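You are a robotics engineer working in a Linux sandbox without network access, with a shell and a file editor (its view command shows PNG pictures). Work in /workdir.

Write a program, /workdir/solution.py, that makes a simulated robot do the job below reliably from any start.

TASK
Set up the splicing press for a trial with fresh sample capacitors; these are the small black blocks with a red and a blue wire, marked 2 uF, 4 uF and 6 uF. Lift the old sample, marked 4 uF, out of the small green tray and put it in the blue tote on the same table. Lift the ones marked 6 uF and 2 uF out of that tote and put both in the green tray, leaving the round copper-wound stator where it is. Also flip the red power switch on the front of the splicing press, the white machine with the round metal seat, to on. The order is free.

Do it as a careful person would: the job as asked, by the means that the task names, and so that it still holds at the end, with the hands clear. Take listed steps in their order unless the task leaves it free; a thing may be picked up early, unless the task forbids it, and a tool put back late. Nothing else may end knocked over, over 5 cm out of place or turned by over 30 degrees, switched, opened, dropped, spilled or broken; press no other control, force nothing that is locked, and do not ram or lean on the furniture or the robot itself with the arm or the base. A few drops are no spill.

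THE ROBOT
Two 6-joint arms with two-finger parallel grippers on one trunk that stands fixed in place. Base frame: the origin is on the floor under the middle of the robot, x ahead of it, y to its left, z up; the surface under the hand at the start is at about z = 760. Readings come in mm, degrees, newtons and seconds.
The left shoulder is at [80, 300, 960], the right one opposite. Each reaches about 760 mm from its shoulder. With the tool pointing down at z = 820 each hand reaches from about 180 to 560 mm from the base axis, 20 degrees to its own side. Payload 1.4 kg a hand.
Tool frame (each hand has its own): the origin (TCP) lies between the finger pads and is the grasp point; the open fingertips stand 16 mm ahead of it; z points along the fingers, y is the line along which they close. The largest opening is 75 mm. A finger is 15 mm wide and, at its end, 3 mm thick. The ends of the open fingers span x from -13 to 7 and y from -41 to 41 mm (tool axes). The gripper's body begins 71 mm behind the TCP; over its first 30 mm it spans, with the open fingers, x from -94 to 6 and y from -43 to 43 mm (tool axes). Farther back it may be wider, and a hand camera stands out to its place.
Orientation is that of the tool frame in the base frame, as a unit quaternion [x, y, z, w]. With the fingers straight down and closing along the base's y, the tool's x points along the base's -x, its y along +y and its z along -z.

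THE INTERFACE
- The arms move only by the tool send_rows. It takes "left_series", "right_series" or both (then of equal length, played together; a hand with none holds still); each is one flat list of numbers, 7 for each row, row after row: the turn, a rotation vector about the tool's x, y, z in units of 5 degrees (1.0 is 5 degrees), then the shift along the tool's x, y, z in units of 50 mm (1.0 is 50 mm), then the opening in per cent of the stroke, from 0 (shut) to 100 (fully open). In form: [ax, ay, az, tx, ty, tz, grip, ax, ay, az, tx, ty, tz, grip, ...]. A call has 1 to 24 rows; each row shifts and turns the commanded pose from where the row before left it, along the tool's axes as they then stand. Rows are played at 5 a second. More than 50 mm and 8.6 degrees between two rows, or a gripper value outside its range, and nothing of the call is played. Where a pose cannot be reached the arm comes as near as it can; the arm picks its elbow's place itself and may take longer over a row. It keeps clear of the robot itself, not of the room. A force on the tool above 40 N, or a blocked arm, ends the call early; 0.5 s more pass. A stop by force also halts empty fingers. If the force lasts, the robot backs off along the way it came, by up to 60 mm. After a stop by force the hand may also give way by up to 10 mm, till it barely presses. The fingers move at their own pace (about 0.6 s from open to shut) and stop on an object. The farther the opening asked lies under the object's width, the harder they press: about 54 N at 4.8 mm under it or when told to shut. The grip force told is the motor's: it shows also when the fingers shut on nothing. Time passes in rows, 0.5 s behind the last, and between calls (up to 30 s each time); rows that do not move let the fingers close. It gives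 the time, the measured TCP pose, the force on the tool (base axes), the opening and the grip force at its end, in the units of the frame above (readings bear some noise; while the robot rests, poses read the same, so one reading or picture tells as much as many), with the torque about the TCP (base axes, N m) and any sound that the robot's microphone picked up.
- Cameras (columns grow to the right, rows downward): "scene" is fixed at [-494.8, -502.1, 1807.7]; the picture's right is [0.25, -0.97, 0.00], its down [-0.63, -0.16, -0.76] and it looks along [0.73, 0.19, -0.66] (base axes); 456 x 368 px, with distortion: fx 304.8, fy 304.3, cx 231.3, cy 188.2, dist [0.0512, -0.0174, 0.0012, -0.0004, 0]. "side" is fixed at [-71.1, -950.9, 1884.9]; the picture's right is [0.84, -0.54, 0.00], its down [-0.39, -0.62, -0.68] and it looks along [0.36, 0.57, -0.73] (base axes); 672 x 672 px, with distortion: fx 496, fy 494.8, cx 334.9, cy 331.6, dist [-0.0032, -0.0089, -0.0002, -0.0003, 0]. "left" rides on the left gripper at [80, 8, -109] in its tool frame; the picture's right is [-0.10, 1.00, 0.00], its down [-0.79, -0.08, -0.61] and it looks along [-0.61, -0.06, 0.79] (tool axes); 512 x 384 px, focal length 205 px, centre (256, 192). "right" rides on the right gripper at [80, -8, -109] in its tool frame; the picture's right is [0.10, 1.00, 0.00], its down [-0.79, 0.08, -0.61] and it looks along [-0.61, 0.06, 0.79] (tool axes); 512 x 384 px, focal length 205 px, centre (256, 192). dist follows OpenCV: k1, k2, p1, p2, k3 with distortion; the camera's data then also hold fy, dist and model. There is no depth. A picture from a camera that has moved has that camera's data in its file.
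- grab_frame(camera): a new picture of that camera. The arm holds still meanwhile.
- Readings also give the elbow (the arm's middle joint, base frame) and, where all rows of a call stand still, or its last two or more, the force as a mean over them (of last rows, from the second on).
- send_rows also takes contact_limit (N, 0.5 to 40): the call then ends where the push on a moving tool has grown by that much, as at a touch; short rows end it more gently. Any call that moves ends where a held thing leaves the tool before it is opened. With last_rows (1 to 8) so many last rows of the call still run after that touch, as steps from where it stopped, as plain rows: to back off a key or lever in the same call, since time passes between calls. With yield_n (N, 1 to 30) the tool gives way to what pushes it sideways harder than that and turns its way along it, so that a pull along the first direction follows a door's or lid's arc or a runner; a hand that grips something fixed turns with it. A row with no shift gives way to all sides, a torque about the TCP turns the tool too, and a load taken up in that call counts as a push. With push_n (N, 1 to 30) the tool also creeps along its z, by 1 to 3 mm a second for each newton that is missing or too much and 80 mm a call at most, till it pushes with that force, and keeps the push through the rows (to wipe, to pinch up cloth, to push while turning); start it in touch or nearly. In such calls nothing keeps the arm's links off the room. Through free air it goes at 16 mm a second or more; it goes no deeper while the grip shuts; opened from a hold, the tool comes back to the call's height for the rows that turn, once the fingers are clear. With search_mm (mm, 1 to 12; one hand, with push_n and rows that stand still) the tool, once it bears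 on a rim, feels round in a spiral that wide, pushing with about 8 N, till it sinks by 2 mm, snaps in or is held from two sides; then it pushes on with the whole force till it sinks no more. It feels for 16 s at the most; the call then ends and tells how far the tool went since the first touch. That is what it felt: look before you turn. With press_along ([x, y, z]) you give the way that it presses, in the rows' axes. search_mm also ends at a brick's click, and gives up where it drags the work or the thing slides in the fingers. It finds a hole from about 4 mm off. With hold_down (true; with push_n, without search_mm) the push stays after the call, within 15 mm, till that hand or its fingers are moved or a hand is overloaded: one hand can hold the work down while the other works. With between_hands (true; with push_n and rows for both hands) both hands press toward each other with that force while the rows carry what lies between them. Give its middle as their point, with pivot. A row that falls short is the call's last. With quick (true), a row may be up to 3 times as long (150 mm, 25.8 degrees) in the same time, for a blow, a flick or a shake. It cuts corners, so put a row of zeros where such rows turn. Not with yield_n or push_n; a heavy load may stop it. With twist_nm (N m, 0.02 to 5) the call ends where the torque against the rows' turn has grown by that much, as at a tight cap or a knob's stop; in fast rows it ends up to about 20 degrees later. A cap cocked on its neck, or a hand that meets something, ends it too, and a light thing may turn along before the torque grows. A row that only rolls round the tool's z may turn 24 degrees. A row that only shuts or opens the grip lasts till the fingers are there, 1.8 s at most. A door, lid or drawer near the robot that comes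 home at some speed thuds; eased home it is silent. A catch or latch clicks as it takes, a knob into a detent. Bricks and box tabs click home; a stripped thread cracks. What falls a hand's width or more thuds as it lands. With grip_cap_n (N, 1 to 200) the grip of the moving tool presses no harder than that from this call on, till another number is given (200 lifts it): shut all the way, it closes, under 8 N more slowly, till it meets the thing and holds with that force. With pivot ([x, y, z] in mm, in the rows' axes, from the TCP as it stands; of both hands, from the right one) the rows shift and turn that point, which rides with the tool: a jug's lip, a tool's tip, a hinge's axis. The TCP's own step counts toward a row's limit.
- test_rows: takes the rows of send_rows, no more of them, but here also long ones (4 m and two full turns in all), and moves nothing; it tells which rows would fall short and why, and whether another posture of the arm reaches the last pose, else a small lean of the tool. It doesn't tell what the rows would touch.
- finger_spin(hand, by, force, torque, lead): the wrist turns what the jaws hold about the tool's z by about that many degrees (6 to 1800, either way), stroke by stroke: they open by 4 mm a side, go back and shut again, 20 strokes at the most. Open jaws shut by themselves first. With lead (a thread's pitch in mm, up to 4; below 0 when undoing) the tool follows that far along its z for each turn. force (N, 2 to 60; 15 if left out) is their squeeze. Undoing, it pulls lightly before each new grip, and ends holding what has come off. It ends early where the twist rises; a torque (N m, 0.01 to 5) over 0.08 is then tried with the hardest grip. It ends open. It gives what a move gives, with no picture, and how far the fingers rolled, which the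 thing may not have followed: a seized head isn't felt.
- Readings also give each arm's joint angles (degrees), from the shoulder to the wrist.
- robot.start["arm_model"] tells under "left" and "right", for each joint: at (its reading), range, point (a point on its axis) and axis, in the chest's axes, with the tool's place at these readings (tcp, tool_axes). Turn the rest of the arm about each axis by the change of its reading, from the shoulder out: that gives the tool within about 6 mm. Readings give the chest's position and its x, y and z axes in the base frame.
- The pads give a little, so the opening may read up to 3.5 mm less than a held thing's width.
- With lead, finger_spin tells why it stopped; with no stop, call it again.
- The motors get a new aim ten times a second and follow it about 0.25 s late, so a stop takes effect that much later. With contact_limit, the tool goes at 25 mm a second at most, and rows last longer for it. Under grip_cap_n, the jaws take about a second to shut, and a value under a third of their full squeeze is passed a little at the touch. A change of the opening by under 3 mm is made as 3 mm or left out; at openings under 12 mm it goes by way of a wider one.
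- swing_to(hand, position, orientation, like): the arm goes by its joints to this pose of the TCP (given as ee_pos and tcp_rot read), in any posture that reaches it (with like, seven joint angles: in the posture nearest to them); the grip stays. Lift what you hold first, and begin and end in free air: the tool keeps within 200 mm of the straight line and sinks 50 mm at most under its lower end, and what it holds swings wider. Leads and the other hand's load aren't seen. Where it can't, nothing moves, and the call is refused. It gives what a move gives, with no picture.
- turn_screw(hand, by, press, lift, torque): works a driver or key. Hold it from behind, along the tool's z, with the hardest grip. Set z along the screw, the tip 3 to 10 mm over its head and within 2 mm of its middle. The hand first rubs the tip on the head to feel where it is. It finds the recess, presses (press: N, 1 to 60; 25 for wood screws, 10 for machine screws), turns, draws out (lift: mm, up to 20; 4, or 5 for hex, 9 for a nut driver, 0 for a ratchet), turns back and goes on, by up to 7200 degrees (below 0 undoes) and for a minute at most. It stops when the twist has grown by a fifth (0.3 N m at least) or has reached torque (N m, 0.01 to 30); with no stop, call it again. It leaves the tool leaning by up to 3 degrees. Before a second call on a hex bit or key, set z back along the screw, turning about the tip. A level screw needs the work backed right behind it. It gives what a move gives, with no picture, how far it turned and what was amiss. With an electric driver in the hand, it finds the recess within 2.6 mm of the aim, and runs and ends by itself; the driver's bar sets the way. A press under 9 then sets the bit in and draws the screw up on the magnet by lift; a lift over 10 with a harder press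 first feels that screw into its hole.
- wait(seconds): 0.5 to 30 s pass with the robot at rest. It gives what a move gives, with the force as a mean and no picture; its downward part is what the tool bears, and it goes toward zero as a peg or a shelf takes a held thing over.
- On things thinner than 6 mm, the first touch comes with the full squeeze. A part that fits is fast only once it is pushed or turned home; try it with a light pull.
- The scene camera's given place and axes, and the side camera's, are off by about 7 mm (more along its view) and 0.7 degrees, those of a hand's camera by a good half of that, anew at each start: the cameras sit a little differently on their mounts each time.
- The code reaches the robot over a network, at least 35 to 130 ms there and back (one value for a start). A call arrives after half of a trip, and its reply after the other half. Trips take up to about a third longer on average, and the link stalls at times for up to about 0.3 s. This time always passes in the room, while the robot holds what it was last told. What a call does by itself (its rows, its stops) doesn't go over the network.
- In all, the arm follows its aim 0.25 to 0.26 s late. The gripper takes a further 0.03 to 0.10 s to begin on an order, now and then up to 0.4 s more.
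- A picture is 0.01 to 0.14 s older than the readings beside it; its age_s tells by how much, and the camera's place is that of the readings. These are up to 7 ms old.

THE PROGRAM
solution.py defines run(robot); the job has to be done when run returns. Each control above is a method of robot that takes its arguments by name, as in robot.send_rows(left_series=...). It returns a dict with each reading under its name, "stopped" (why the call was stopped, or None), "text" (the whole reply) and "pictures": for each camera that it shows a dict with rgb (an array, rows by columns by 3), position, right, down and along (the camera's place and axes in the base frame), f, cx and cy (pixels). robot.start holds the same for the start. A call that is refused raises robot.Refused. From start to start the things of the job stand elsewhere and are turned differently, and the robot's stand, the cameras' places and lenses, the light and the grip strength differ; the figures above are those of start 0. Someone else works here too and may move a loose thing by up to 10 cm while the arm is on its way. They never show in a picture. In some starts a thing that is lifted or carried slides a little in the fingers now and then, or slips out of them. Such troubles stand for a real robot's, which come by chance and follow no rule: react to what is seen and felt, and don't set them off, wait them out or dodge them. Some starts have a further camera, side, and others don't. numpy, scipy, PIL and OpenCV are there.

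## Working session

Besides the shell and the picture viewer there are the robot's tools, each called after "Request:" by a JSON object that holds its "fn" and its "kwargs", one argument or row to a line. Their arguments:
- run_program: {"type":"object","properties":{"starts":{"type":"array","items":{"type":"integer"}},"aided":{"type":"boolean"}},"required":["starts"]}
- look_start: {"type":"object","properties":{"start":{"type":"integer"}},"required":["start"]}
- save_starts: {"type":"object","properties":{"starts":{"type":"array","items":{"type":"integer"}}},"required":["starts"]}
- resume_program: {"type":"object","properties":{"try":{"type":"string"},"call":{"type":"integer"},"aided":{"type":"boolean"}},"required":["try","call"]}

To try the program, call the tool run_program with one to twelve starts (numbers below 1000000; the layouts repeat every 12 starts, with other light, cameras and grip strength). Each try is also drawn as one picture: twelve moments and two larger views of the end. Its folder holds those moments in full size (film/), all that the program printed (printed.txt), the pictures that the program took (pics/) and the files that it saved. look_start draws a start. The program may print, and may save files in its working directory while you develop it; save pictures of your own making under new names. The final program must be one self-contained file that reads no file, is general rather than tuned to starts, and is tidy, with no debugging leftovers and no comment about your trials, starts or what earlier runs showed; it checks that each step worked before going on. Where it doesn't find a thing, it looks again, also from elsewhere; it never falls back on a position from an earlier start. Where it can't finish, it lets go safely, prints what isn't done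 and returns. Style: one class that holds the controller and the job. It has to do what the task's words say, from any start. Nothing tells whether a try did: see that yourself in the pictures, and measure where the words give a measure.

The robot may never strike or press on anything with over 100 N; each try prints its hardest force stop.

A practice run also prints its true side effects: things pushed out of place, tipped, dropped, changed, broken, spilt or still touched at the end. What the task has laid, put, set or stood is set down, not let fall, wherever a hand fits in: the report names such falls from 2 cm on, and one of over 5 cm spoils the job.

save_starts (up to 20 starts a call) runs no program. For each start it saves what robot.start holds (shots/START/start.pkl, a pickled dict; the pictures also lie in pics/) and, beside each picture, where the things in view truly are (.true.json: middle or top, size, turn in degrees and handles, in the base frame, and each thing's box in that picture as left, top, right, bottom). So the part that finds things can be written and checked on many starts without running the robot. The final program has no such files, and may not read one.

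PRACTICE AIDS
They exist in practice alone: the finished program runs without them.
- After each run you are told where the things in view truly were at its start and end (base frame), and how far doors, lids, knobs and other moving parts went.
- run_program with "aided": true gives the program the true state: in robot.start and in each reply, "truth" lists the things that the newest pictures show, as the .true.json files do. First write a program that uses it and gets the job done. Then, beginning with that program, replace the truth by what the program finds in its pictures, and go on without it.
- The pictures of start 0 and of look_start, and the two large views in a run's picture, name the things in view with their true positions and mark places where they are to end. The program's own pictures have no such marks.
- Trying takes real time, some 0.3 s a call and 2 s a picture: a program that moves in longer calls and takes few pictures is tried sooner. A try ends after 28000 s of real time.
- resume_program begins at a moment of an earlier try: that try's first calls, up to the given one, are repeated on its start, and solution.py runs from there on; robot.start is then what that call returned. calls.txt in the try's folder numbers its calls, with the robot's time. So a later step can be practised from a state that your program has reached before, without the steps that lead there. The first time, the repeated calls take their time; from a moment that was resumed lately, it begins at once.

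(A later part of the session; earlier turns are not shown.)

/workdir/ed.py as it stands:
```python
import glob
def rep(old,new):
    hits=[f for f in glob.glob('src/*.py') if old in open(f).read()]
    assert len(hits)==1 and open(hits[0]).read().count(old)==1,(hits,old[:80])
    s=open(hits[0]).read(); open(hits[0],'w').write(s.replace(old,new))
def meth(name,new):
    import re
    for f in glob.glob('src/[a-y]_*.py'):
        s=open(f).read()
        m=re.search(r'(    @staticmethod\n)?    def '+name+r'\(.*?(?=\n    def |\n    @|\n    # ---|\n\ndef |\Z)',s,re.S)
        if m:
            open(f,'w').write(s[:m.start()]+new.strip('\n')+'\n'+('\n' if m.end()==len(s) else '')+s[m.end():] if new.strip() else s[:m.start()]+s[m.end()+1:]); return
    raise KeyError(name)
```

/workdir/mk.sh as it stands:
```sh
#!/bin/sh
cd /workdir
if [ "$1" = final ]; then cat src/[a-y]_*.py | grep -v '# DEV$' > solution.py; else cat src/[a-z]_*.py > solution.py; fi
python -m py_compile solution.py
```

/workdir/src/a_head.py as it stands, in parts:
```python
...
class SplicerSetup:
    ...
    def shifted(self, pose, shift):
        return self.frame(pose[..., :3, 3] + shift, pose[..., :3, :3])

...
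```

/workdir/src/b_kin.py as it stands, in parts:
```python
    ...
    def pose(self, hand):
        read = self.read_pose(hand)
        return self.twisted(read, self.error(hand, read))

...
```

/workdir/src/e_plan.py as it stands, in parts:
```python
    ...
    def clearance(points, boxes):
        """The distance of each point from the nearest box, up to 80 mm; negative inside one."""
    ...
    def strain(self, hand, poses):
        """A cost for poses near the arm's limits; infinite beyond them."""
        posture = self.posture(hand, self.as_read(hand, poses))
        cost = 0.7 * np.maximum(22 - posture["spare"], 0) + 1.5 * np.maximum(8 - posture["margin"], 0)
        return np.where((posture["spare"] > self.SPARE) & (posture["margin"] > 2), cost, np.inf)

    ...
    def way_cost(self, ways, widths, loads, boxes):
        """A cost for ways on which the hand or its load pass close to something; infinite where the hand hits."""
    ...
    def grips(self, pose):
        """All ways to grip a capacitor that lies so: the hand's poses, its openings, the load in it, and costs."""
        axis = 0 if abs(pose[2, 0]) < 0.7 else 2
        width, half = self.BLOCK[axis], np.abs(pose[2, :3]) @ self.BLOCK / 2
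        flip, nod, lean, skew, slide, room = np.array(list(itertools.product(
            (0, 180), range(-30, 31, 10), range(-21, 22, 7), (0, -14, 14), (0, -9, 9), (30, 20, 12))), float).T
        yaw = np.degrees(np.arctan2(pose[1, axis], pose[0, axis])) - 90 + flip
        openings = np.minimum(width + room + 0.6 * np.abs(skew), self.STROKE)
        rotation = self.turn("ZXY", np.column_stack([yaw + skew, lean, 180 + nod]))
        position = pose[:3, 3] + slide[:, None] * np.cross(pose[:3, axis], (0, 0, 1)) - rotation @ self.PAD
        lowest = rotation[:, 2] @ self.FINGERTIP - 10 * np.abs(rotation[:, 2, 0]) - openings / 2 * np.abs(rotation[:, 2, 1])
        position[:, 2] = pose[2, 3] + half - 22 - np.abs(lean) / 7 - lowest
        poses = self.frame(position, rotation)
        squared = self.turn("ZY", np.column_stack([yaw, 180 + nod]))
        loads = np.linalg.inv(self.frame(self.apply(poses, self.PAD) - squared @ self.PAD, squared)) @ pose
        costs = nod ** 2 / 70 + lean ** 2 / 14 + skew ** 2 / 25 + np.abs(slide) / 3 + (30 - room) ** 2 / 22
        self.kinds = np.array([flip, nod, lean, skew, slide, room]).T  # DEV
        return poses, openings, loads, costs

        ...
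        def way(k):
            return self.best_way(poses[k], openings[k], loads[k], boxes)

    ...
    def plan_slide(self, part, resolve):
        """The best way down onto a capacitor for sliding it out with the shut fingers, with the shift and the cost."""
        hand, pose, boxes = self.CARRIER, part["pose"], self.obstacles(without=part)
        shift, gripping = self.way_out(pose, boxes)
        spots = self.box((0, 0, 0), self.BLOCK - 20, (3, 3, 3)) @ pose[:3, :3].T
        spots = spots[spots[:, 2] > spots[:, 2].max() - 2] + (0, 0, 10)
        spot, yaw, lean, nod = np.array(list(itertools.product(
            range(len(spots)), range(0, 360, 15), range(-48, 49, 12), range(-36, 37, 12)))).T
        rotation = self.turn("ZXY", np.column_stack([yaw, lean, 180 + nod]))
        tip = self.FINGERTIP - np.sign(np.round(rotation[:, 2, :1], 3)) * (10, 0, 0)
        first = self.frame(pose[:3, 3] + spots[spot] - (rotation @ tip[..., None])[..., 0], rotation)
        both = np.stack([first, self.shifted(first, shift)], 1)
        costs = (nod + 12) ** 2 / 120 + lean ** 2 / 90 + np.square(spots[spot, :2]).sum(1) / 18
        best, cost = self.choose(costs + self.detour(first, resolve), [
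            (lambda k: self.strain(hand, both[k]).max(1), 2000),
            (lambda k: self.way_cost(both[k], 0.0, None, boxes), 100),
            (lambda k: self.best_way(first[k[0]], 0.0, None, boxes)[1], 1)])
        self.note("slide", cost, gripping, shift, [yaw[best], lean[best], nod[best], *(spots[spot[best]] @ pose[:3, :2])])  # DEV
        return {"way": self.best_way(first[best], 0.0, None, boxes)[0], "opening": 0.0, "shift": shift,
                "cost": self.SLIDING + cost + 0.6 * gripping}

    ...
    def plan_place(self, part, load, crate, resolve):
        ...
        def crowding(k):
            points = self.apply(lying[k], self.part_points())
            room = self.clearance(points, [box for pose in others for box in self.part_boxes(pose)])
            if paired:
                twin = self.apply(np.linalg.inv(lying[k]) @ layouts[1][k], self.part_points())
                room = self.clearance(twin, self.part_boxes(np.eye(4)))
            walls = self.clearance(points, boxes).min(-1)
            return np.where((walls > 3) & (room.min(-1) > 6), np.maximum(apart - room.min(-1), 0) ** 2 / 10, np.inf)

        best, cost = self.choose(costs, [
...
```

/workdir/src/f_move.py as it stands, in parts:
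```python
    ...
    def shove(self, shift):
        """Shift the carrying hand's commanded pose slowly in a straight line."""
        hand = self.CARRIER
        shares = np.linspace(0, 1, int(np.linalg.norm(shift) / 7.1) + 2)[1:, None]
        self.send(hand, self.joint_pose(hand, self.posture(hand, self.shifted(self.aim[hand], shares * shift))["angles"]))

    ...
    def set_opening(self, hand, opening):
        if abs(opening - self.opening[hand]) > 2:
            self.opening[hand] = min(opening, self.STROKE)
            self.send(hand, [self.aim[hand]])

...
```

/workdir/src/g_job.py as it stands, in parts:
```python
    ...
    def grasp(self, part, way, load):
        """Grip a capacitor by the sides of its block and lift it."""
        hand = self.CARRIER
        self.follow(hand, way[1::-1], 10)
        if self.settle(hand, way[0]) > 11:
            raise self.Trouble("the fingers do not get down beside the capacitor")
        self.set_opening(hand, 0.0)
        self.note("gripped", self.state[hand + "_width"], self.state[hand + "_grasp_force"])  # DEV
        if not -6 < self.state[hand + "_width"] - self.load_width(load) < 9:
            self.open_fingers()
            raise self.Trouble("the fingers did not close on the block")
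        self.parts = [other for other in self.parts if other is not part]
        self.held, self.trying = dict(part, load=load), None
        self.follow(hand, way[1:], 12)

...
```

View /workdir/v/a.png

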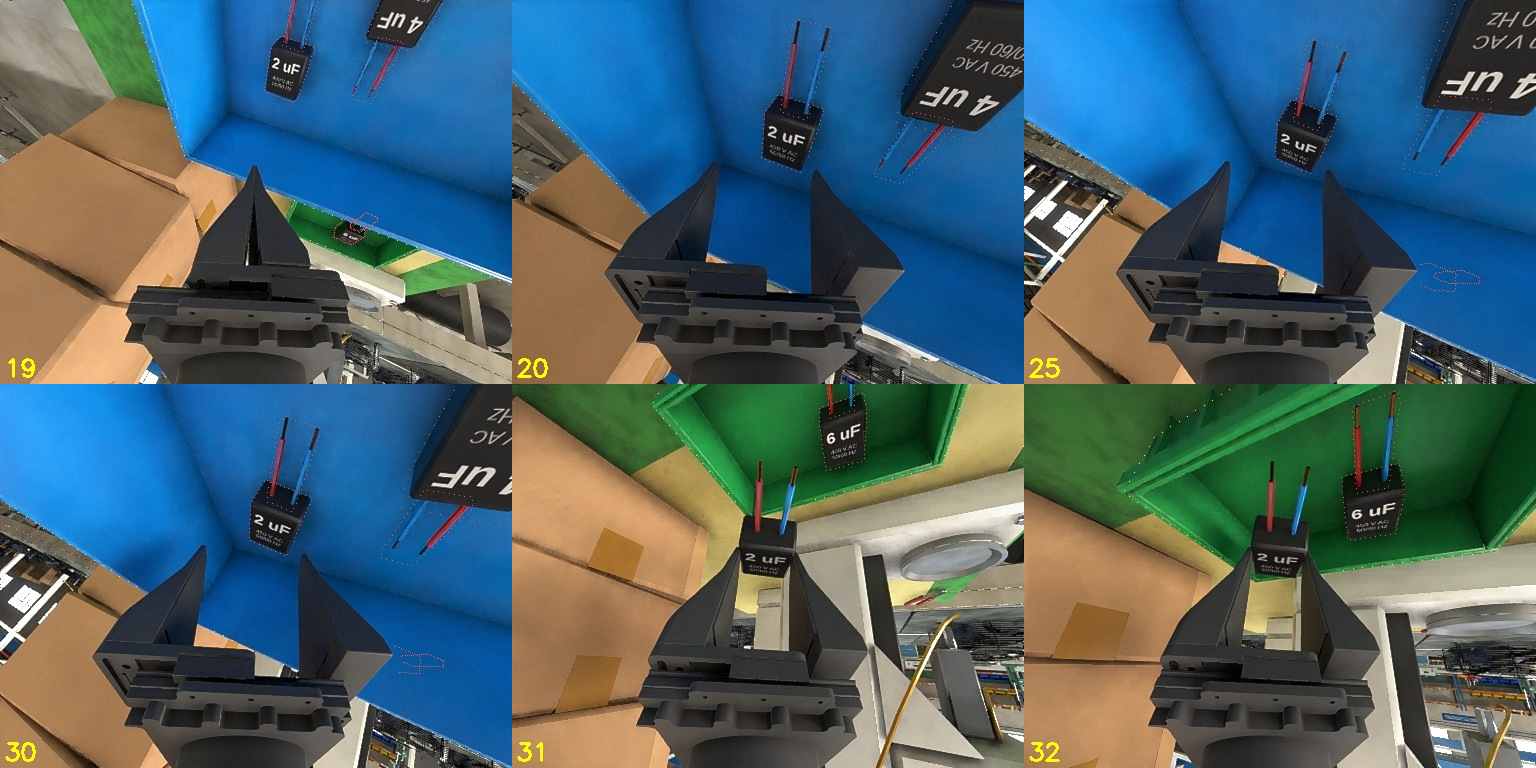

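```bash
cd /workdir && cat > e.py <<'EOF'
from ed import *
rep("pose[2, 3] + half - 22 - np.abs(lean) / 7 - lowest","pose[2, 3] + half - 24 - np.abs(lean) / 10 - lowest")
rep("costs = nod ** 2 / 70 + lean ** 2 / 14 + skew","costs = nod ** 2 / 70 + np.abs(lean) ** 3 / 170 + skew")
rep("""        self.set_opening(hand, 0.0)
        self.note("gripped\"""","""        self.shove((0, 0, -1 - 14 * abs(way[0][2, 1])))  # leaning fingers get deeper as they close
        self.set_opening(hand, 0.0)
        self.note("  closed", (self.pose(hand) - way[0])[:3, 3])  # DEV
        self.note("gripped\"""")
rep("""            return np.where((walls > 3) & (room.min(-1) > 6), np.maximum(apart - room.min(-1), 0) ** 2 / 10, np.inf)
""","""            cost = np.maximum(apart - room, 0) ** 2 / 10 + np.maximum(1.8 * apart - room, 0) ** 2 / 120
            return np.where((walls > 3) & (room > 6), cost, np.inf)
""")
rep("""            walls = self.clearance(points, boxes).min(-1)
""","""            walls, room = self.clearance(points, boxes).min(-1), room.min(-1)
""")
rep("both = np.stack([first, self.shifted(first, shift)], 1)","stops = self.shifted(first[:, None], [(0, 0, 40), (0, 0, 0), shift])")
rep("self.strain(hand, both[k]).max(1)","self.strain(hand, stops[k, 1:]).max(1)")
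rep("self.way_cost(both[k], 0.0, None, boxes)","self.way_cost(stops[k], 0.0, None, boxes)")
EOF
python e.py; ./mk.sh; cat > sm.sh <<'EOF'
for d in runs/$1_start*; do echo "== $d"; grep -h "grasp\|slide\|pressed\|gripped\|call \|place\|closed" $d/log.txt | grep -v click | awk '{k=$2} k=="grasp"{g=$0;next} k=="slide"{s=$0;next} k=="place"{p=$0;next} k=="closed"{c=$0;next} k=="pressed"{if(p)print p;p="";print s;next} k=="gripped"{if(p)print p;p="";sub(/.*closed/,"",c);print g,"w",$3,c;next} {print} END{print p}' | sed 's/  */ /g; s/\.\([] ]\)/\1/g' | cut -c1-130; done
EOF
```

```text
(no output)
```

Request:
{"fn": "run_program", "kwargs": {
  "starts": [200,201,202,203,204,205,206,208,209,210]
}}

```text
start 200: the program ran to its end; ended at 255 s after 188 calls; force stops 0; side effects: none; picture: runs/012_start200/film.png
truly, at the start (base frame, mm): box capacitor middle [538.0, -391.0, 777.0], turned 135.0 degrees; blue tote top [326.0, -586.0, 764.0], turned -141.0 degrees; box capacitor middle [270.0, -600.0, 777.0], turned -147.0 degrees; green pass tray top [546.0, -376.0, 764.0], turned 135.0 degrees; box capacitor middle [396.0, -500.0, 777.0], turned -144.0 degrees; splicing press power switch middle [628.0, 30.0, 1238.0], turned to -0.0 degrees (shut 0.0, open 50.0); unspliced stator middle [264.0, -700.0, 792.0], turned -141.0 degrees; tote middle [326.0, -586.0, 815.0], turned -141.0 degrees; green pass tray middle [546.0, -376.0, 785.0], turned 135.0 degrees
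truly, at the end (base frame, mm): box capacitor middle [383.0, -610.0, 777.0], turned -142.0 degrees; blue tote top [326.0, -586.0, 764.0], turned -141.0 degrees; box capacitor middle [563.0, -398.0, 777.0], turned -46.0 degrees; green pass tray top [546.0, -376.0, 764.0], turned 135.0 degrees; box capacitor middle [512.0, -347.0, 777.0], turned -61.0 degrees; splicing press power switch middle [628.0, 30.0, 1252.0], turned to 50.0 degrees (shut 0.0, open 50.0); tote middle [326.0, -586.0, 815.0], turned -141.0 degrees; unspliced stator middle [264.0, -700.0, 792.0], turned -141.0 degrees
truly, parts that move: splicing press power switch turns from 0 (shut) to 50 (open) degrees: -0 at the start, -0 to 50 on the way, 50 at the end; zero button slides from 0 (shut) to 4 (open) mm: -0 at the start, -0 to -0 on the way, -0 at the end; splice button slides from 0 (shut) to 4 (open) mm: -0 at the start, -0 to -0 on the way, -0 at the end; crimping ram slides from 0 (shut) to 45 (open) mm: -0 at the start, -0 to -0 on the way, -0 at the end; stroke button slides from 0 (shut) to 4 (open) mm: -0 at the start, -0 to -0 on the way, -0 at the end; terminal press power switch turns from 0 (shut) to 50 (open) degrees: -0 at the start, -0 to -0 on the way, -0 at the end
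Done: the samples are exchanged and the press is on.

start 201: the program ran to its end; ended at 173 s after 134 calls; force stops 0; side effects: none; picture: runs/012_start201/film.png
truly, at the start (base frame, mm): box capacitor middle [570.0, -356.0, 777.0], turned 135.0 degrees; blue tote top [348.0, -629.0, 764.0], turned 48.0 degrees; box capacitor middle [401.0, -607.0, 777.0], turned 42.0 degrees; green pass tray top [577.0, -342.0, 764.0], turned 135.0 degrees; box capacitor middle [293.0, -726.0, 777.0], turned 45.0 degrees; splicing press power switch middle [698.0, -41.0, 1238.0], turned to -0.0 degrees (shut 0.0, open 50.0); tote middle [348.0, -629.0, 815.0], turned 48.0 degrees; unspliced stator middle [391.0, -507.0, 792.0], turned 48.0 degrees
truly, at the end (base frame, mm): box capacitor middle [353.0, -667.0, 777.0], turned 33.0 degrees; blue tote top [348.0, -629.0, 764.0], turned 48.0 degrees; box capacitor middle [608.0, -376.0, 777.0], turned 140.0 degrees; green pass tray top [577.0, -342.0, 764.0], turned 135.0 degrees; box capacitor middle [553.0, -320.0, 777.0], turned 142.0 degrees; splicing press power switch middle [698.0, -41.0, 1252.0], turned to 50.0 degrees (shut 0.0, open 50.0); tote middle [348.0, -629.0, 815.0], turned 48.0 degrees; unspliced stator middle [391.0, -507.0, 792.0], turned 48.0 degrees
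truly, parts that move: splicing press power switch turns from 0 (shut) to 50 (open) degrees: -0 at the start, -0 to 50 on the way, 50 at the end; zero button slides from 0 (shut) to 4 (open) mm: -0 at the start, -0 to -0 on the way, -0 at the end; splice button slides from 0 (shut) to 4 (open) mm: -0 at the start, -0 to -0 on the way, -0 at the end; crimping ram slides from 0 (shut) to 45 (open) mm: -0 at the start, -0 to -0 on the way, -0 at the end; stroke button slides from 0 (shut) to 4 (open) mm: -0 at the start, -0 to -0 on the way, -0 at the end; terminal press power switch turns from 0 (shut) to 50 (open) degrees: -0 at the start, -0 to -0 on the way, -0 at the end
Done: the samples are exchanged and the press is on.

start 202: the program ran to its end; ended at 152 s after 117 calls; force stops 0; side effects: none; picture: runs/012_start202/film.png
truly, at the start (base frame, mm): box capacitor middle [436.0, -359.0, 777.0], turned 135.0 degrees; blue tote top [284.0, -670.0, 764.0], turned 143.0 degrees; box capacitor middle [256.0, -619.0, 777.0], turned 137.0 degrees; green pass tray top [443.0, -345.0, 764.0], turned 135.0 degrees; box capacitor middle [385.0, -716.0, 777.0], turned 140.0 degrees; splicing press power switch middle [628.0, -41.0, 1238.0], turned to -0.0 degrees (shut 0.0, open 50.0); green pass tray middle [443.0, -345.0, 785.0], turned 135.0 degrees; tote middle [284.0, -670.0, 815.0], turned 143.0 degrees; zero button middle [538.0, -142.0, 1245.0], slid to -0.0 (shut 0.0, open 4.0); unspliced stator middle [158.0, -637.0, 792.0], turned 143.0 degrees
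truly, at the end (base frame, mm): box capacitor middle [288.0, -711.0, 777.0], turned -37.0 degrees; blue tote top [284.0, -670.0, 764.0], turned 143.0 degrees; box capacitor middle [413.0, -333.0, 777.0], turned 135.0 degrees; green pass tray top [443.0, -345.0, 764.0], turned 135.0 degrees; box capacitor middle [478.0, -378.0, 777.0], turned 139.0 degrees; splicing press power switch middle [628.0, -41.0, 1252.0], turned to 50.0 degrees (shut 0.0, open 50.0); unspliced stator middle [158.0, -637.0, 792.0], turned 143.0 degrees; tote middle [284.0, -670.0, 815.0], turned 143.0 degrees; green pass tray middle [443.0, -345.0, 785.0], turned 135.0 degrees
truly, parts that move: splicing press power switch turns from 0 (shut) to 50 (open) degrees: -0 at the start, -0 to 50 on the way, 50 at the end; zero button slides from 0 (shut) to 4 (open) mm: -0 at the start, -0 to -0 on the way, -0 at the end; splice button slides from 0 (shut) to 4 (open) mm: -0 at the start, -0 to -0 on the way, -0 at the end; crimping ram slides from 0 (shut) to 45 (open) mm: -0 at the start, -0 to -0 on the way, -0 at the end; stroke button slides from 0 (shut) to 4 (open) mm: -0 at the start, -0 to -0 on the way, -0 at the end; terminal press power switch turns from 0 (shut) to 50 (open) degrees: -0 at the start, -0 to -0 on the way, -0 at the end
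Done: the samples are exchanged and the press is on.

start 203: the program ran to its end; ended at 349 s after 260 calls; force stops 0; side effects: none; picture: runs/012_start203/film.png
truly, at the start (base frame, mm): box capacitor middle [570.0, -422.0, 777.0], turned 135.0 degrees; blue tote top [408.0, -648.0, 764.0], turned 135.0 degrees; box capacitor middle [388.0, -594.0, 777.0], turned 129.0 degrees; green pass tray top [577.0, -408.0, 764.0], turned 135.0 degrees; box capacitor middle [502.0, -708.0, 777.0], turned 132.0 degrees; splicing press power switch middle [663.0, -5.0, 1238.0], turned to -0.0 degrees (shut 0.0, open 50.0); unspliced stator middle [288.0, -599.0, 792.0], turned 135.0 degrees; tote middle [408.0, -648.0, 815.0], turned 135.0 degrees
truly, at the end (base frame, mm): box capacitor middle [412.0, -684.0, 777.0], turned -48.0 degrees; blue tote top [408.0, -648.0, 764.0], turned 135.0 degrees; box capacitor middle [550.0, -388.0, 777.0], turned -58.0 degrees; green pass tray top [577.0, -409.0, 764.0], turned 135.0 degrees; box capacitor middle [601.0, -435.0, 777.0], turned -47.0 degrees; splicing press power switch middle [663.0, -5.0, 1252.0], turned to 50.0 degrees (shut 0.0, open 50.0); unspliced stator middle [288.0, -599.0, 792.0], turned 135.0 degrees; tote middle [408.0, -648.0, 815.0], turned 135.0 degrees
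truly, parts that move: splicing press power switch turns from 0 (shut) to 50 (open) degrees: -0 at the start, -0 to 50 on the way, 50 at the end; zero button slides from 0 (shut) to 4 (open) mm: -0 at the start, -0 to -0 on the way, -0 at the end; splice button slides from 0 (shut) to 4 (open) mm: -0 at the start, -0 to -0 on the way, -0 at the end; crimping ram slides from 0 (shut) to 45 (open) mm: -0 at the start, -0 to -0 on the way, -0 at the end; stroke button slides from 0 (shut) to 4 (open) mm: -0 at the start, -0 to -0 on the way, -0 at the end; terminal press power switch turns from 0 (shut) to 50 (open) degrees: -0 at the start, -0 to -0 on the way, -0 at the end
Looking again: stopped in row 8 (right hand): the held thing left the tool; the commanded pose is now the measured one.
Looking again: stopped in row 8 (right hand): the held thing left the tool; the commanded pose is now the measured one.
Looking again: a capacitor does not slide out.
Done: the samples are exchanged and the press is on.

start 204: the program ran to its end; ended at 173 s after 128 calls; force stops 0; side effects: none; picture: runs/012_start204/film.png
truly, at the start (base frame, mm): box capacitor middle [447.0, -369.0, 777.0], turned 135.0 degrees; blue tote top [275.0, -622.0, 764.0], turned 35.0 degrees; box capacitor middle [332.0, -611.0, 777.0], turned 29.0 degrees; green pass tray top [454.0, -355.0, 764.0], turned 135.0 degrees; box capacitor middle [199.0, -703.0, 777.0], turned 32.0 degrees; splicing press power switch middle [663.0, -76.0, 1238.0], turned to -0.0 degrees (shut 0.0, open 50.0); green pass tray middle [454.0, -355.0, 785.0], turned 135.0 degrees; unspliced stator middle [345.0, -512.0, 792.0], turned 35.0 degrees; crimping ram middle [674.0, -222.0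, 1001.0], slid to -0.0 (shut 0.0, open 45.0); tote middle [275.0, -622.0, 815.0], turned 35.0 degrees
truly, at the end (base frame, mm): box capacitor middle [260.0, -642.0, 777.0], turned -145.0 degrees; blue tote top [275.0, -622.0, 764.0], turned 35.0 degrees; box capacitor middle [484.0, -380.0, 776.0], turned 45.0 degrees; green pass tray top [454.0, -355.0, 764.0], turned 135.0 degrees; box capacitor middle [434.0, -333.0, 777.0], turned 45.0 degrees; splicing press power switch middle [663.0, -76.0, 1252.0], turned to 50.0 degrees (shut 0.0, open 50.0); tote middle [275.0, -622.0, 815.0], turned 35.0 degrees; unspliced stator middle [345.0, -512.0, 792.0], turned 35.0 degrees; green pass tray middle [454.0, -355.0, 785.0], turned 135.0 degrees
truly, parts that move: splicing press power switch turns from 0 (shut) to 50 (open) degrees: -0 at the start, -0 to 50 on the way, 50 at the end; crimping ram slides from 0 (shut) to 45 (open) mm: -0 at the start, -0 to -0 on the way, -0 at the end; splice button slides from 0 (shut) to 4 (open) mm: -0 at the start, -0 to -0 on the way, -0 at the end; zero button slides from 0 (shut) to 4 (open) mm: -0 at the start, -0 to -0 on the way, -0 at the end; stroke button slides from 0 (shut) to 4 (open) mm: -0 at the start, -0 to -0 on the way, -0 at the end; terminal press power switch turns from 0 (shut) to 50 (open) degrees: -0 at the start, -0 to -0 on the way, -0 at the end
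Done: the samples are exchanged and the press is on.

start 205: the program ran to its end; ended at 175 s after 127 calls; force stops 0; side effects: none; picture: runs/012_start205/film.png
truly, at the start (base frame, mm): box capacitor middle [564.0, -487.0, 777.0], turned 135.0 degrees; blue tote top [338.0, -602.0, 764.0], turned -40.0 degrees; box capacitor middle [363.0, -655.0, 777.0], turned -46.0 degrees; green pass tray top [571.0, -473.0, 764.0], turned 135.0 degrees; box capacitor middle [239.0, -551.0, 777.0], turned -43.0 degrees; splicing press power switch middle [663.0, -76.0, 1238.0], turned to -0.0 degrees (shut 0.0, open 50.0); green pass tray middle [571.0, -473.0, 785.0], turned 135.0 degrees; crimping ram middle [674.0, -222.0, 1001.0], slid to -0.0 (shut 0.0, open 45.0); tote middle [338.0, -602.0, 815.0], turned -40.0 degrees; unspliced stator middle [462.0, -641.0, 792.0], turned -40.0 degrees; zero button middle [573.0, -177.0, 1245.0], slid to -0.0 (shut 0.0, open 4.0)
truly, at the end (base frame, mm): box capacitor middle [356.0, -541.0, 777.0], turned 141.0 degrees; blue tote top [338.0, -602.0, 764.0], turned -40.0 degrees; box capacitor middle [551.0, -432.0, 777.0], turned -2.0 degrees; green pass tray top [571.0, -473.0, 764.0], turned 135.0 degrees; box capacitor middle [579.0, -503.0, 777.0], turned 52.0 degrees; splicing press power switch middle [663.0, -76.0, 1252.0], turned to 50.0 degrees (shut 0.0, open 50.0); tote middle [338.0, -602.0, 815.0], turned -40.0 degrees; unspliced stator middle [462.0, -641.0, 792.0], turned -40.0 degrees
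truly, parts that move: splicing press power switch turns from 0 (shut) to 50 (open) degrees: -0 at the start, -0 to 50 on the way, 50 at the end; crimping ram slides from 0 (shut) to 45 (open) mm: -0 at the start, -0 to -0 on the way, -0 at the end; zero button slides from 0 (shut) to 4 (open) mm: -0 at the start, -0 to -0 on the way, -0 at the end; splice button slides from 0 (shut) to 4 (open) mm: -0 at the start, -0 to -0 on the way, -0 at the end; stroke button slides from 0 (shut) to 4 (open) mm: -0 at the start, -0 to -0 on the way, -0 at the end; terminal press power switch turns from 0 (shut) to 50 (open) degrees: -0 at the start, -0 to -0 on the way, -0 at the end
Done: the samples are exchanged and the press is on.

start 206: the program ran to its end; ended at 245 s after 186 calls; force stops 0; side effects: none; picture: runs/012_start206/film.png
truly, at the start (base frame, mm): box capacitor middle [524.0, -447.0, 777.0], turned 135.0 degrees; blue tote top [332.0, -629.0, 764.0], turned 148.0 degrees; box capacitor middle [300.0, -581.0, 777.0], turned 143.0 degrees; green pass tray top [532.0, -433.0, 764.0], turned 135.0 degrees; box capacitor middle [437.0, -666.0, 777.0], turned 145.0 degrees; splicing press power switch middle [663.0, -76.0, 1238.0], turned to -0.0 degrees (shut 0.0, open 50.0); unspliced stator middle [204.0, -609.0, 792.0], turned 148.0 degrees; tote middle [332.0, -629.0, 815.0], turned 148.0 degrees; green pass tray middle [532.0, -433.0, 785.0], turned 135.0 degrees
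truly, at the end (base frame, mm): box capacitor middle [347.0, -656.0, 777.0], turned -32.0 degrees; blue tote top [332.0, -629.0, 764.0], turned 148.0 degrees; box capacitor middle [508.0, -412.0, 777.0], turned 134.0 degrees; green pass tray top [532.0, -433.0, 764.0], turned 135.0 degrees; box capacitor middle [546.0, -456.0, 777.0], turned 103.0 degrees; splicing press power switch middle [663.0, -76.0, 1252.0], turned to 50.0 degrees (shut 0.0, open 50.0); unspliced stator middle [204.0, -609.0, 792.0], turned 148.0 degrees; tote middle [332.0, -629.0, 815.0], turned 148.0 degrees
truly, parts that move: splicing press power switch turns from 0 (shut) to 50 (open) degrees: -0 at the start, -0 to 50 on the way, 50 at the end; splice button slides from 0 (shut) to 4 (open) mm: -0 at the start, -0 to -0 on the way, -0 at the end; zero button slides from 0 (shut) to 4 (open) mm: -0 at the start, -0 to -0 on the way, -0 at the end; crimping ram slides from 0 (shut) to 45 (open) mm: -0 at the start, -0 to -0 on the way, -0 at the end; stroke button slides from 0 (shut) to 4 (open) mm: -0 at the start, -0 to -0 on the way, -0 at the end; terminal press power switch turns from 0 (shut) to 50 (open) degrees: -0 at the start, -0 to -0 on the way, -0 at the end
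A capacitor is not as it was; choosing anew.
A capacitor is not as it was; choosing anew.
Looking again: there is no room for the hand.
Looking again: there is no room for the hand.
Looking again: there is no room for the hand.
Looking again: there is no room for the hand.
Looking again: there is no room for the hand.
Done: the samples are exchanged and the press is on.

start 208: the program ran to its end; ended at 185 s after 139 calls; force stops 0; side effects: none; picture: runs/012_start208/film.png
truly, at the start (base frame, mm): box capacitor middle [519.0, -442.0, 777.0], turned 135.0 degrees; blue tote top [285.0, -660.0, 764.0], turned 130.0 degrees; box capacitor middle [269.0, -604.0, 777.0], turned 124.0 degrees; green pass tray top [527.0, -428.0, 764.0], turned 135.0 degrees; box capacitor middle [374.0, -727.0, 777.0], turned 127.0 degrees; splicing press power switch middle [628.0, -41.0, 1238.0], turned to -0.0 degrees (shut 0.0, open 50.0); unspliced stator middle [169.0, -601.0, 792.0], turned 130.0 degrees; tote middle [285.0, -660.0, 815.0], turned 130.0 degrees; green pass tray middle [527.0, -428.0, 785.0], turned 135.0 degrees
truly, at the end (base frame, mm): box capacitor middle [261.0, -714.0, 777.0], turned 130.0 degrees; blue tote top [285.0, -660.0, 764.0], turned 130.0 degrees; box capacitor middle [557.0, -463.0, 777.0], turned 136.0 degrees; green pass tray top [526.0, -429.0, 764.0], turned 135.0 degrees; box capacitor middle [496.0, -413.0, 777.0], turned 134.0 degrees; splicing press power switch middle [628.0, -41.0, 1252.0], turned to 50.0 degrees (shut 0.0, open 50.0); unspliced stator middle [169.0, -601.0, 792.0], turned 130.0 degrees; tote middle [285.0, -660.0, 815.0], turned 130.0 degrees
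truly, parts that move: splicing press power switch turns from 0 (shut) to 50 (open) degrees: -0 at the start, -0 to 50 on the way, 50 at the end; splice button slides from 0 (shut) to 4 (open) mm: -0 at the start, -0 to -0 on the way, -0 at the end; zero button slides from 0 (shut) to 4 (open) mm: -0 at the start, -0 to -0 on the way, -0 at the end; crimping ram slides from 0 (shut) to 45 (open) mm: -0 at the start, -0 to -0 on the way, -0 at the end; stroke button slides from 0 (shut) to 4 (open) mm: -0 at the start, -0 to -0 on the way, -0 at the end; terminal press power switch turns from 0 (shut) to 50 (open) degrees: -0 at the start, -0 to -0 on the way, -0 at the end
Looking again: stopped in row 11 (right hand): the held thing left the tool; the commanded pose is now the measured one.
Done: the samples are exchanged and the press is on.

start 209: the program ran to its end; ended at 172 s after 123 calls; force stops 0; side effects: none; picture: runs/012_start209/film.png
truly, at the start (base frame, mm): box capacitor middle [492.0, -434.0, 777.0], turned 135.0 degrees; blue tote top [244.0, -668.0, 764.0], turned -41.0 degrees; box capacitor middle [268.0, -721.0, 777.0], turned -46.0 degrees; green pass tray top [500.0, -420.0, 764.0], turned 135.0 degrees; box capacitor middle [146.0, -616.0, 777.0], turned -44.0 degrees; splicing press power switch middle [628.0, -111.0, 1238.0], turned to -0.0 degrees (shut 0.0, open 50.0); tote middle [244.0, -668.0, 815.0], turned -41.0 degrees; unspliced stator middle [368.0, -708.0, 792.0], turned -41.0 degrees; green pass tray middle [500.0, -420.0, 785.0], turned 135.0 degrees
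truly, at the end (base frame, mm): box capacitor middle [243.0, -634.0, 777.0], turned 139.0 degrees; blue tote top [244.0, -668.0, 764.0], turned -41.0 degrees; box capacitor middle [526.0, -453.0, 777.0], turned 138.0 degrees; green pass tray top [500.0, -419.0, 764.0], turned 135.0 degrees; box capacitor middle [469.0, -411.0, 777.0], turned 134.0 degrees; splicing press power switch middle [628.0, -111.0, 1252.0], turned to 50.0 degrees (shut 0.0, open 50.0); tote middle [244.0, -668.0, 815.0], turned -41.0 degrees; unspliced stator middle [368.0, -708.0, 792.0], turned -41.0 degrees
truly, parts that move: splicing press power switch turns from 0 (shut) to 50 (open) degrees: -0 at the start, -0 to 50 on the way, 50 at the end; splice button slides from 0 (shut) to 4 (open) mm: -0 at the start, -0 to -0 on the way, -0 at the end; zero button slides from 0 (shut) to 4 (open) mm: -0 at the start, -0 to -0 on the way, -0 at the end; crimping ram slides from 0 (shut) to 45 (open) mm: -0 at the start, -0 to -0 on the way, -0 at the end; stroke button slides from 0 (shut) to 4 (open) mm: -0 at the start, -0 to -0 on the way, -0 at the end; terminal press power switch turns from 0 (shut) to 50 (open) degrees: -0 at the start, -0 to -0 on the way, -0 at the end
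Done: the samples are exchanged and the press is on.

start 210: the program ran to its end; ended at 163 s after 121 calls; force stops 0; side effects: none; picture: runs/012_start210/film.png
truly, at the start (base frame, mm): box capacitor middle [466.0, -319.0, 777.0], turned 135.0 degrees; blue tote top [375.0, -649.0, 764.0], turned 39.0 degrees; box capacitor middle [431.0, -634.0, 777.0], turned 33.0 degrees; green pass tray top [474.0, -304.0, 764.0], turned 135.0 degrees; box capacitor middle [306.0, -736.0, 777.0], turned 36.0 degrees; splicing press power switch middle [663.0, -5.0, 1238.0], turned to -0.0 degrees (shut 0.0, open 50.0); green pass tray middle [474.0, -304.0, 785.0], turned 135.0 degrees; unspliced stator middle [436.0, -534.0, 792.0], turned 39.0 degrees; crimping ram middle [674.0, -151.0, 1001.0], slid to -0.0 (shut 0.0, open 45.0); tote middle [375.0, -649.0, 815.0], turned 39.0 degrees; zero button middle [573.0, -107.0, 1245.0], slid to -0.0 (shut 0.0, open 4.0)
truly, at the end (base frame, mm): box capacitor middle [354.0, -665.0, 777.0], turned 39.0 degrees; blue tote top [375.0, -649.0, 764.0], turned 39.0 degrees; box capacitor middle [492.0, -323.0, 777.0], turned 121.0 degrees; green pass tray top [473.0, -305.0, 764.0], turned 135.0 degrees; box capacitor middle [437.0, -277.0, 777.0], turned 120.0 degrees; splicing press power switch middle [663.0, -5.0, 1252.0], turned to 50.0 degrees (shut 0.0, open 50.0); tote middle [375.0, -649.0, 815.0], turned 39.0 degrees; unspliced stator middle [436.0, -534.0, 792.0], turned 39.0 degrees
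truly, parts that move: splicing press power switch turns from 0 (shut) to 50 (open) degrees: -0 at the start, -0 to 50 on the way, 50 at the end; crimping ram slides from 0 (shut) to 45 (open) mm: -0 at the start, -0 to -0 on the way, -0 at the end; zero button slides from 0 (shut) to 4 (open) mm: -0 at the start, -0 to -0 on the way, -0 at the end; splice button slides from 0 (shut) to 4 (open) mm: -0 at the start, -0 to -0 on the way, -0 at the end; stroke button slides from 0 (shut) to 4 (open) mm: -0 at the start, -0 to -0 on the way, -0 at the end; terminal press power switch turns from 0 (shut) to 50 (open) degrees: -0 at the start, -0 to -0 on the way, -0 at the end
A capacitor is not as it was; choosing anew.
Done: the samples are exchanged and the press is on.
```

```bash
cd /workdir; cp -r src /tmp/src_012; sh sm.sh 012
```

```text
== runs/012_start200
 43.4 slide 1.7 25.6 [ 0 25 0] [285 0 -24 0 0]
 75.2 slide 2.2 28.2 [ 12.5 -21.7 0 ] [315 0 -24 0 0]
105.8 slide 5.4 26.8 [-17.7 17.7 0 ] [300 12 -12 0 -0]
126.2 grasp 32.7 0.0 [180 0 0 14 -9 30] [-17.1 -37.4] w 37.6 [ 0.2 0 -1.3]
144.2 place 19.2 [ 28 -53.3] 270 6 [0 0]
163.4 slide 1.4 8.6 [ 0 42 0] [315 0 0 -0 0]
182.9 grasp 4.0 0.0 [180 -10 -7 0 0 30] [0 0] w 39.1 [ 0.2 -0.8 -2.5]
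201.3 place 29.2 [-30 -0] 270 6 [0 0]
220.0 grasp 12.2 11.1 [180 10 -7 0 -9 30] [0 0] w 38.9 [-0.8 0.3 -1.8]
236.8 place 31.5 [45 -0] 255 6 [-0.2 0 ]
== runs/012_start201
 42.1 slide 2.5 15.9 [-6.5 24.1 0 ] [270 12 -12 -0 0]
 63.4 grasp 11.6 1.5 [ 0 -20 0 0 -9 30] [-10.1 -39.4] w 37.2 [0.8 0.3 0.1]
 81.6 place 26.7 [-28 -26.7] 75 0 [0 0]
 99.9 grasp 10.5 2.1 [ 0 -20 0 0 0 20] [0 0] w 37.2 [-0.3 1.4 -1.5]
119.1 place 43.2 [30 -0] 90 6 [-46.3 -38.5]
137.2 grasp 10.9 0.0 [ 0 -20 0 0 0 20] [0 0] w 37.2 [ 0.4 -0.2 -0.4]
155.4 place 17.5 [-45 9] 90 6 [-37.1 -35.5]
== runs/012_start202
 42.5 grasp 15.3 0.0 [ 0 -20 0 0 0 30] [0 0] w 37.2 [-1 -0.2 -1.9]
 62.1 place 8.5 [-28 26.7] 270 0 [0 0]
 83.8 grasp 8.1 0.0 [ 0 -20 -7 0 0 30] [-14.9 18.9] w 38.9 [ 0.5 -0.2 -1.7]
100.7 place 24.9 [-45 0] 90 0 [0 0]
118.8 grasp 7.4 0.0 [ 0 -20 0 0 0 30] [0 0] w 37.2 [-0.8 0.3 -1.3]
134.6 place 5.9 [30 9] 90 0 [0 0]
== runs/012_start203
 43.4 grasp 18.4 0.0 [ 0 -20 -7 0 0 30] [-10.6 2.2] w 37.7 [ 1.4 -0.5 0.6]
 call 38 ['stopped in row 8 (right hand): the held thing left the tool; the commanded pose is now the measured one']
 70.5 grasp 19.4 0.0 [ 0 -20 7 0 -9 20] [-22.9 6.1] w 37.6 [ 0.9 -0.3 0.1]
 89.5 place 15.2 [-28 26.7] 270 6 [-10.5 11.2]
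111.6 grasp 8.0 0.0 [ 0 -20 0 0 0 30] [0 0] w 37.2 [-0.1 0.4 0.1]
 call 87 ['heard: thud', 'stopped in row 8 (right hand): the held thing left the tool; the commanded pose is now the measured one'
120.8 place 40.0 [30 0] 90 12 [0 0]
142.0 slide 6.8 37.1 [ 0 60 0] [315 12 -36 0 -0]
163.8 grasp 23.7 0.8 [180 0 14 0 -9 30] [-16 13.6] w 38.6 [ 2.3 -1.4 3 ]
184.3 place 41.8 [-30 0] 270 12 [-35.8 7.6]
207.4 slide 22.0 86.0 [-30 52 0] [300 -12 -36 0 -0]
227.3 slide 7.0 78.9 [-42.4 42.4 0 ] [315 -12 -24 -0 -0]
246.8 slide 8.7 71.9 [-42.4 42.4 0 ] [315 -12 -24 -0 -0]
266.2 slide 13.0 64.1 [-52 30 0] [315 -12 -24 0 -0]
295.7 slide 1.6 9.1 [ 0 60 0] [45 0 0 -0 0]
316.0 grasp 3.0 0.0 [180 0 -7 0 0 30] [0 0] w 37.7 [ 0.3 1 -2.3]
331.5 place 11.8 [30 0] 255 6 [-9.3 1.6]
== runs/012_start204
 45.2 slide 0.6 21.2 [-6.5 24.1 0 ] [255 0 -12 -0 -0]
 64.2 grasp 26.7 0.0 [180 0 0 14 -9 30] [0 0] w 37.5 [-0.8 0.8 -1.3]
 84.0 place 12.9 [-28 0] 270 0 [0 0]
100.8 grasp 9.4 14.2 [ 0 -20 0 0 -9 30] [0 0] w 37.3 [ 0.2 -0.3 -1.1]
117.9 place 68.9 [-30 -0] 0 0 [0 0]
138.4 grasp 8.9 39.6 [ 0 -20 0 0 0 30] [0 0] w 37.3 [ 0.2 -0.3 -0.5]
157.3 place 61.5 [30 0] 0 0 [0 0]
== runs/012_start205
 45.5 slide 4.0 13.4 [-6.5 24.1 0 ] [330 0 -24 -0 -0]
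 66.3 grasp 25.2 0.0 [180 0 7 14 9 30] [-33.3 -31 ] w 37.8 [-0.6 0.2 -4.4]
 83.0 place 8.1 [ 28 -53.3] 90 0 [0 0]
101.3 grasp 15.7 11.4 [ 0 -30 -7 0 0 30] [0 0] w 38.8 [-0.3 -0.1 -3 ]
118.5 place 63.4 [-30 9] 0 0 [-16.6 5.9]
140.4 grasp 10.0 49.3 [ 0 -20 0 0 -9 30] [0 0] w 37.2 [-1.1 0.6 -1.8]
158.0 place 69.8 [45 -9] 315 0 [-20.5 5.2]
== runs/012_start206
 50.1 slide 1.8 19.0 [-12.5 21.7 0 ] [285 0 -24 0 -0]
 71.9 grasp 13.8 0.0 [ 0 -10 0 0 -9 30] [0 0] w 37.2 [ 1.6 -0.1 0.3]
 98.2 place 12.0 [-28 26.7] 270 0 [0 0]
119.2 grasp 13.6 4.2 [ 0 -10 7 0 -9 30] [0 0] w 38.7 [ 0.2 -1.2 0.3]
135.6 place 49.0 [30 -0] 90 6 [0 0]
212.5 grasp 8.8 1.0 [ 0 -20 -7 0 0 30] [-6.9 6.9] w 38.5 [-2.1 0.8 -2.2]
228.6 place 37.6 [-30 9] 60 6 [0 0]
== runs/012_start208
 43.1 grasp 14.3 0.0 [ 0 -20 0 0 0 30] [0 0] w 37.2 [ 1.4 -0.5 1.4]
 call 38 ['stopped in row 11 (right hand): the held thing left the tool; the commanded pose is now the measured one']
 68.9 grasp 20.5 0.0 [180 -10 0 0 -9 30] [-21.4 -35.6] w 37.4 [-1.5 1.2 -0.6]
 89.3 place 11.7 [-28 53.3] 90 0 [0 0]
112.3 grasp 8.4 0.1 [ 0 -20 0 0 0 30] [0 0] w 37.2 [-0.1 -1 -0.3]
129.9 place 41.5 [-45 -0] 90 0 [-33.2 10.5]
151.0 grasp 8.4 0.0 [ 0 -20 -7 0 0 30] [-12.4 16.6] w 37.8 [ 0.8 -0.5 1.2]
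167.3 place 4.4 [30 9] 90 0 [0 0]
== runs/012_start209
 54.1 grasp 15.4 0.0 [ 0 -20 0 0 -9 30] [-12.4 -38 ] w 37.2 [ 0.7 -0.5 -0.9]
 71.8 place 10.1 [ 28 -26.7] 90 0 [0 0]
 94.0 grasp 16.2 0.0 [ 0 -20 7 0 0 30] [0 0] w 38.0 [-0.5 -0.6 0.3]
114.1 place 22.6 [-45 -0] 90 0 [-55 -24.6]
135.7 grasp 11.2 0.0 [ 0 -20 -7 0 -9 30] [0 0] w 38.0 [ 0.2 -1.3 -1.2]
155.4 place 5.4 [30 9] 90 0 [0 0]
== runs/012_start210
 46.8 grasp 16.0 0.0 [ 0 -20 0 0 0 30] [0 0] w 37.2 [ 1 -0.3 -0 ]
 64.0 place 24.4 [-28 0] 90 0 [0 0]
 91.9 grasp 13.5 0.0 [ 0 -20 -7 0 -9 30] [-4.9 3.9] w 38.0 [ 0.2 -0.8 -3.3]
110.1 place 27.9 [-30 -0] 75 6 [0 0]
130.0 grasp 6.5 32.0 [ 0 0 -7 0 0 30] [-5.5 8.7] w 37.6 [ 0.5 0.6 -3.1]
146.9 place 52.4 [45 9] 75 18 [0 0]
```

```bash
cd /workdir && grep -v "settle\|lower\|travel" runs/012_start206/log.txt | awk '$1>140 && $1<175' | cut -c1-125 | head -48; echo; grep -v "settle\|lower\|travel\|search" runs/012_start203/log.txt | awk '$1>195 && $1<240' | cut -c1-125
```

```text
146.0 view 106 right [ 505.4 -404.  915.9] {'tote': [0, 0], 'tray': [46, 47]} #24
146.0      part [ 501. -413.8 776.3] yaw 134 up 1.0 m0.78 a0.90 s1.00 q2.47 MW 6 tray
146.0 grasp 10.1 4.9 [180. 10.  7.  0.  0. 30.] [-3.3 3.9]
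153.0 view 109 right [ 436.3 -623.3 932.2] {'tote': [70, 70], 'tray': [4, 4]} #25
153.0      part [ 335.3 -655.5 776.6] yaw -37 up 1.0 m0.78 a0.94 s1.00 q2.41 MW 4 tote
153.0      part [ 428.3 -660.9 776.8] yaw 147 up 1.0 m0.66 a0.74 s0.81 q2.06 MW 4 tote
153.0 grasp 3.4 4.9 [180. 10. -7.  0.  0. 30.] [0. 0.]
160.5 view 112 right [ 315.5 -677.6 921.6] {'tote': [85, 93], 'tray': [0, 0]} #26
160.5      part [ 336.3 -653.  776.8] yaw -33 up 1.0 m0.80 a0.92 s0.81 q2.29 MW 4 tote
160.5      part [ 425.9 -664.  776.7] yaw 146 up 1.0 m0.80 a0.93 s0.83 q2.26 MW 4 tote
160.5 grasp 5.0 4.9 [180. 10. -7.  0.  0. 30.] [0. 0.]
165.4 view 116 right [ 320.4 -679.5 831.9] {'tote': [12, 12], 'tray': [0, 0]} #27
165.4      part [ 334.1 -657.  775.8] yaw -32 up 1.0 m0.77 a0.98 s1.00 q2.56 MW 4 tote
165.4 slide inf 122.5 [-12.5 21.7  0. ] [ 0. -48. -36. -9. -14.]

198.1 view 142 right [ 545.1 -444.8 917.6] {'tote': [17, 17], 'tray': [24, 31]} #32
198.1      part [ 605. -440.4 776.6] yaw -48 up 1.0 m0.82 a1.00 s0.75 q2.30 MW 2 tray
198.1      part [ 555.3 -554.1 772.6] yaw -130 up 1.0 m0.67 a0.92 s0.73 q2.10 MW 6 tray
198.1 slide 17.4 86.0 [-30. 52.  0.] [300. -12. -36.  0.  0.]
202.6 view 144 right [ 535. -528.1 923.2] {'tote': [28, 28], 'tray': [21, 22]} #33
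202.6      part [ 409.9 -684.3 776.4] yaw -44 up 1.0 m0.71 a0.83 s1.00 q2.28 MW 4 tote
202.6      part [ 553.9 -555.  772.6] yaw -129 up 1.0 m0.55 a0.73 s1.00 q2.17 MW 6 tray
202.6      part [ 603.7 -437.2 776.8] yaw -47 up 1.0 m0.63 a0.70 s0.62 q1.87 MW 2 tray
202.6 slide 21.5 86.0 [-30. 52.  0.] [300. -12. -36.  0. -0.]
207.4 view 148 right [ 533.7 -535.  836.5] {'tote': [20, 22], 'tray': [23, 24]} #34
207.4      part [ 607.5 -440.  774.6] yaw -48 up 1.0 m0.77 a0.90 s0.79 q2.35 MW 2 tray
207.4      part [ 554.2 -556.5 771.8] yaw -130 up 1.0 m0.54 a0.46 s1.00 q2.10 MW 6 tray
207.4 slide 22.0 86.0 [-30. 52.  0.] [300. -12. -36.  0. -0.]
212.5   pressed [ 3.9 -3.2 2. ] [-0.2 0.3 3.7]
214.9   slid [-14.1 15.3 -0. ] [-15.9 36.7  1.6] [ 6.3 -2.9 2.9]
215.9   slid [-7.7 6.2 -0. ] [-22.3 45.7  1.3] [ 4.8 -1.5 3. ]
220.2 view 158 right [ 506.6 -484.7 918.9] {'tote': [28, 28], 'tray': [32, 33]} #35
220.2      part [ 407.8 -683.1 776.6] yaw -40 up 1.0 m0.77 a0.83 s1.00 q2.30 MW 4 tote
220.2      part [ 606.1 -440.8 776.1] yaw -48 up 1.0 m0.59 a0.79 s1.00 q2.24 MW 2 tray
220.2      part [ 524.4 -503.1 772.8] yaw -133 up 1.0 m0.52 a0.78 s0.65 q1.84 MW 6 tray
220.2 slide 8.7 78.3 [-42.4 42.4  0. ] [315. -12. -24.  0. -0.]
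222.6 view 160 right [ 506.3 -486.  928.6] {'tote': [25, 25], 'tray': [26, 27]} #36
222.6      part [ 602.7 -443.5 776.9] yaw -49 up 1.0 m0.76 a0.90 s1.00 q2.43 MW 2 tray
222.6      part [ 526.4 -504.7 772.4] yaw -129 up 1.0 m0.71 a0.87 s1.00 q2.39 MW 6 tray
222.6      part [ 409.9 -685.  776.5] yaw -42 up 1.0 m0.75 a0.83 s1.00 q2.29 MW 4 tote
222.6 slide 7.4 78.8 [-42.4 42.4  0. ] [315. -12. -24. -0. -0.]
227.3 view 164 right [ 506.2 -486.8 836.8] {'tote': [22, 22], 'tray': [22, 22]} #37
227.3      part [ 527.1 -505.2 771.5] yaw -128 up 1.0 m0.61 a0.89 s1.00 q2.37 MW 6 tray
227.3      part [ 602.3 -442.  776.1] yaw -46 up 1.0 m0.80 a0.90 s0.81 q2.35 MW 2 tray
227.3      part [ 407.9 -682.5 776.3] yaw -35 up 1.0 m0.74 a0.77 s1.00 q2.29 MW 4 tote
227.3 slide 7.0 78.9 [-42.4 42.4  0. ] [315. -12. -24. -0. -0.]
232.4   pressed [ 3.9 -1.7 0.1] [-0.4 -0.1 5.6]
234.8   slid [-20.5 14.1 -0. ] [-21.9 28.4  0. ] [ 5.6 -2.6 3.5]
235.7   slid [-9.9 5.2 0. ] [-32.6 37.2 -0. ] [ 4.2 -1.9 4.3]
```

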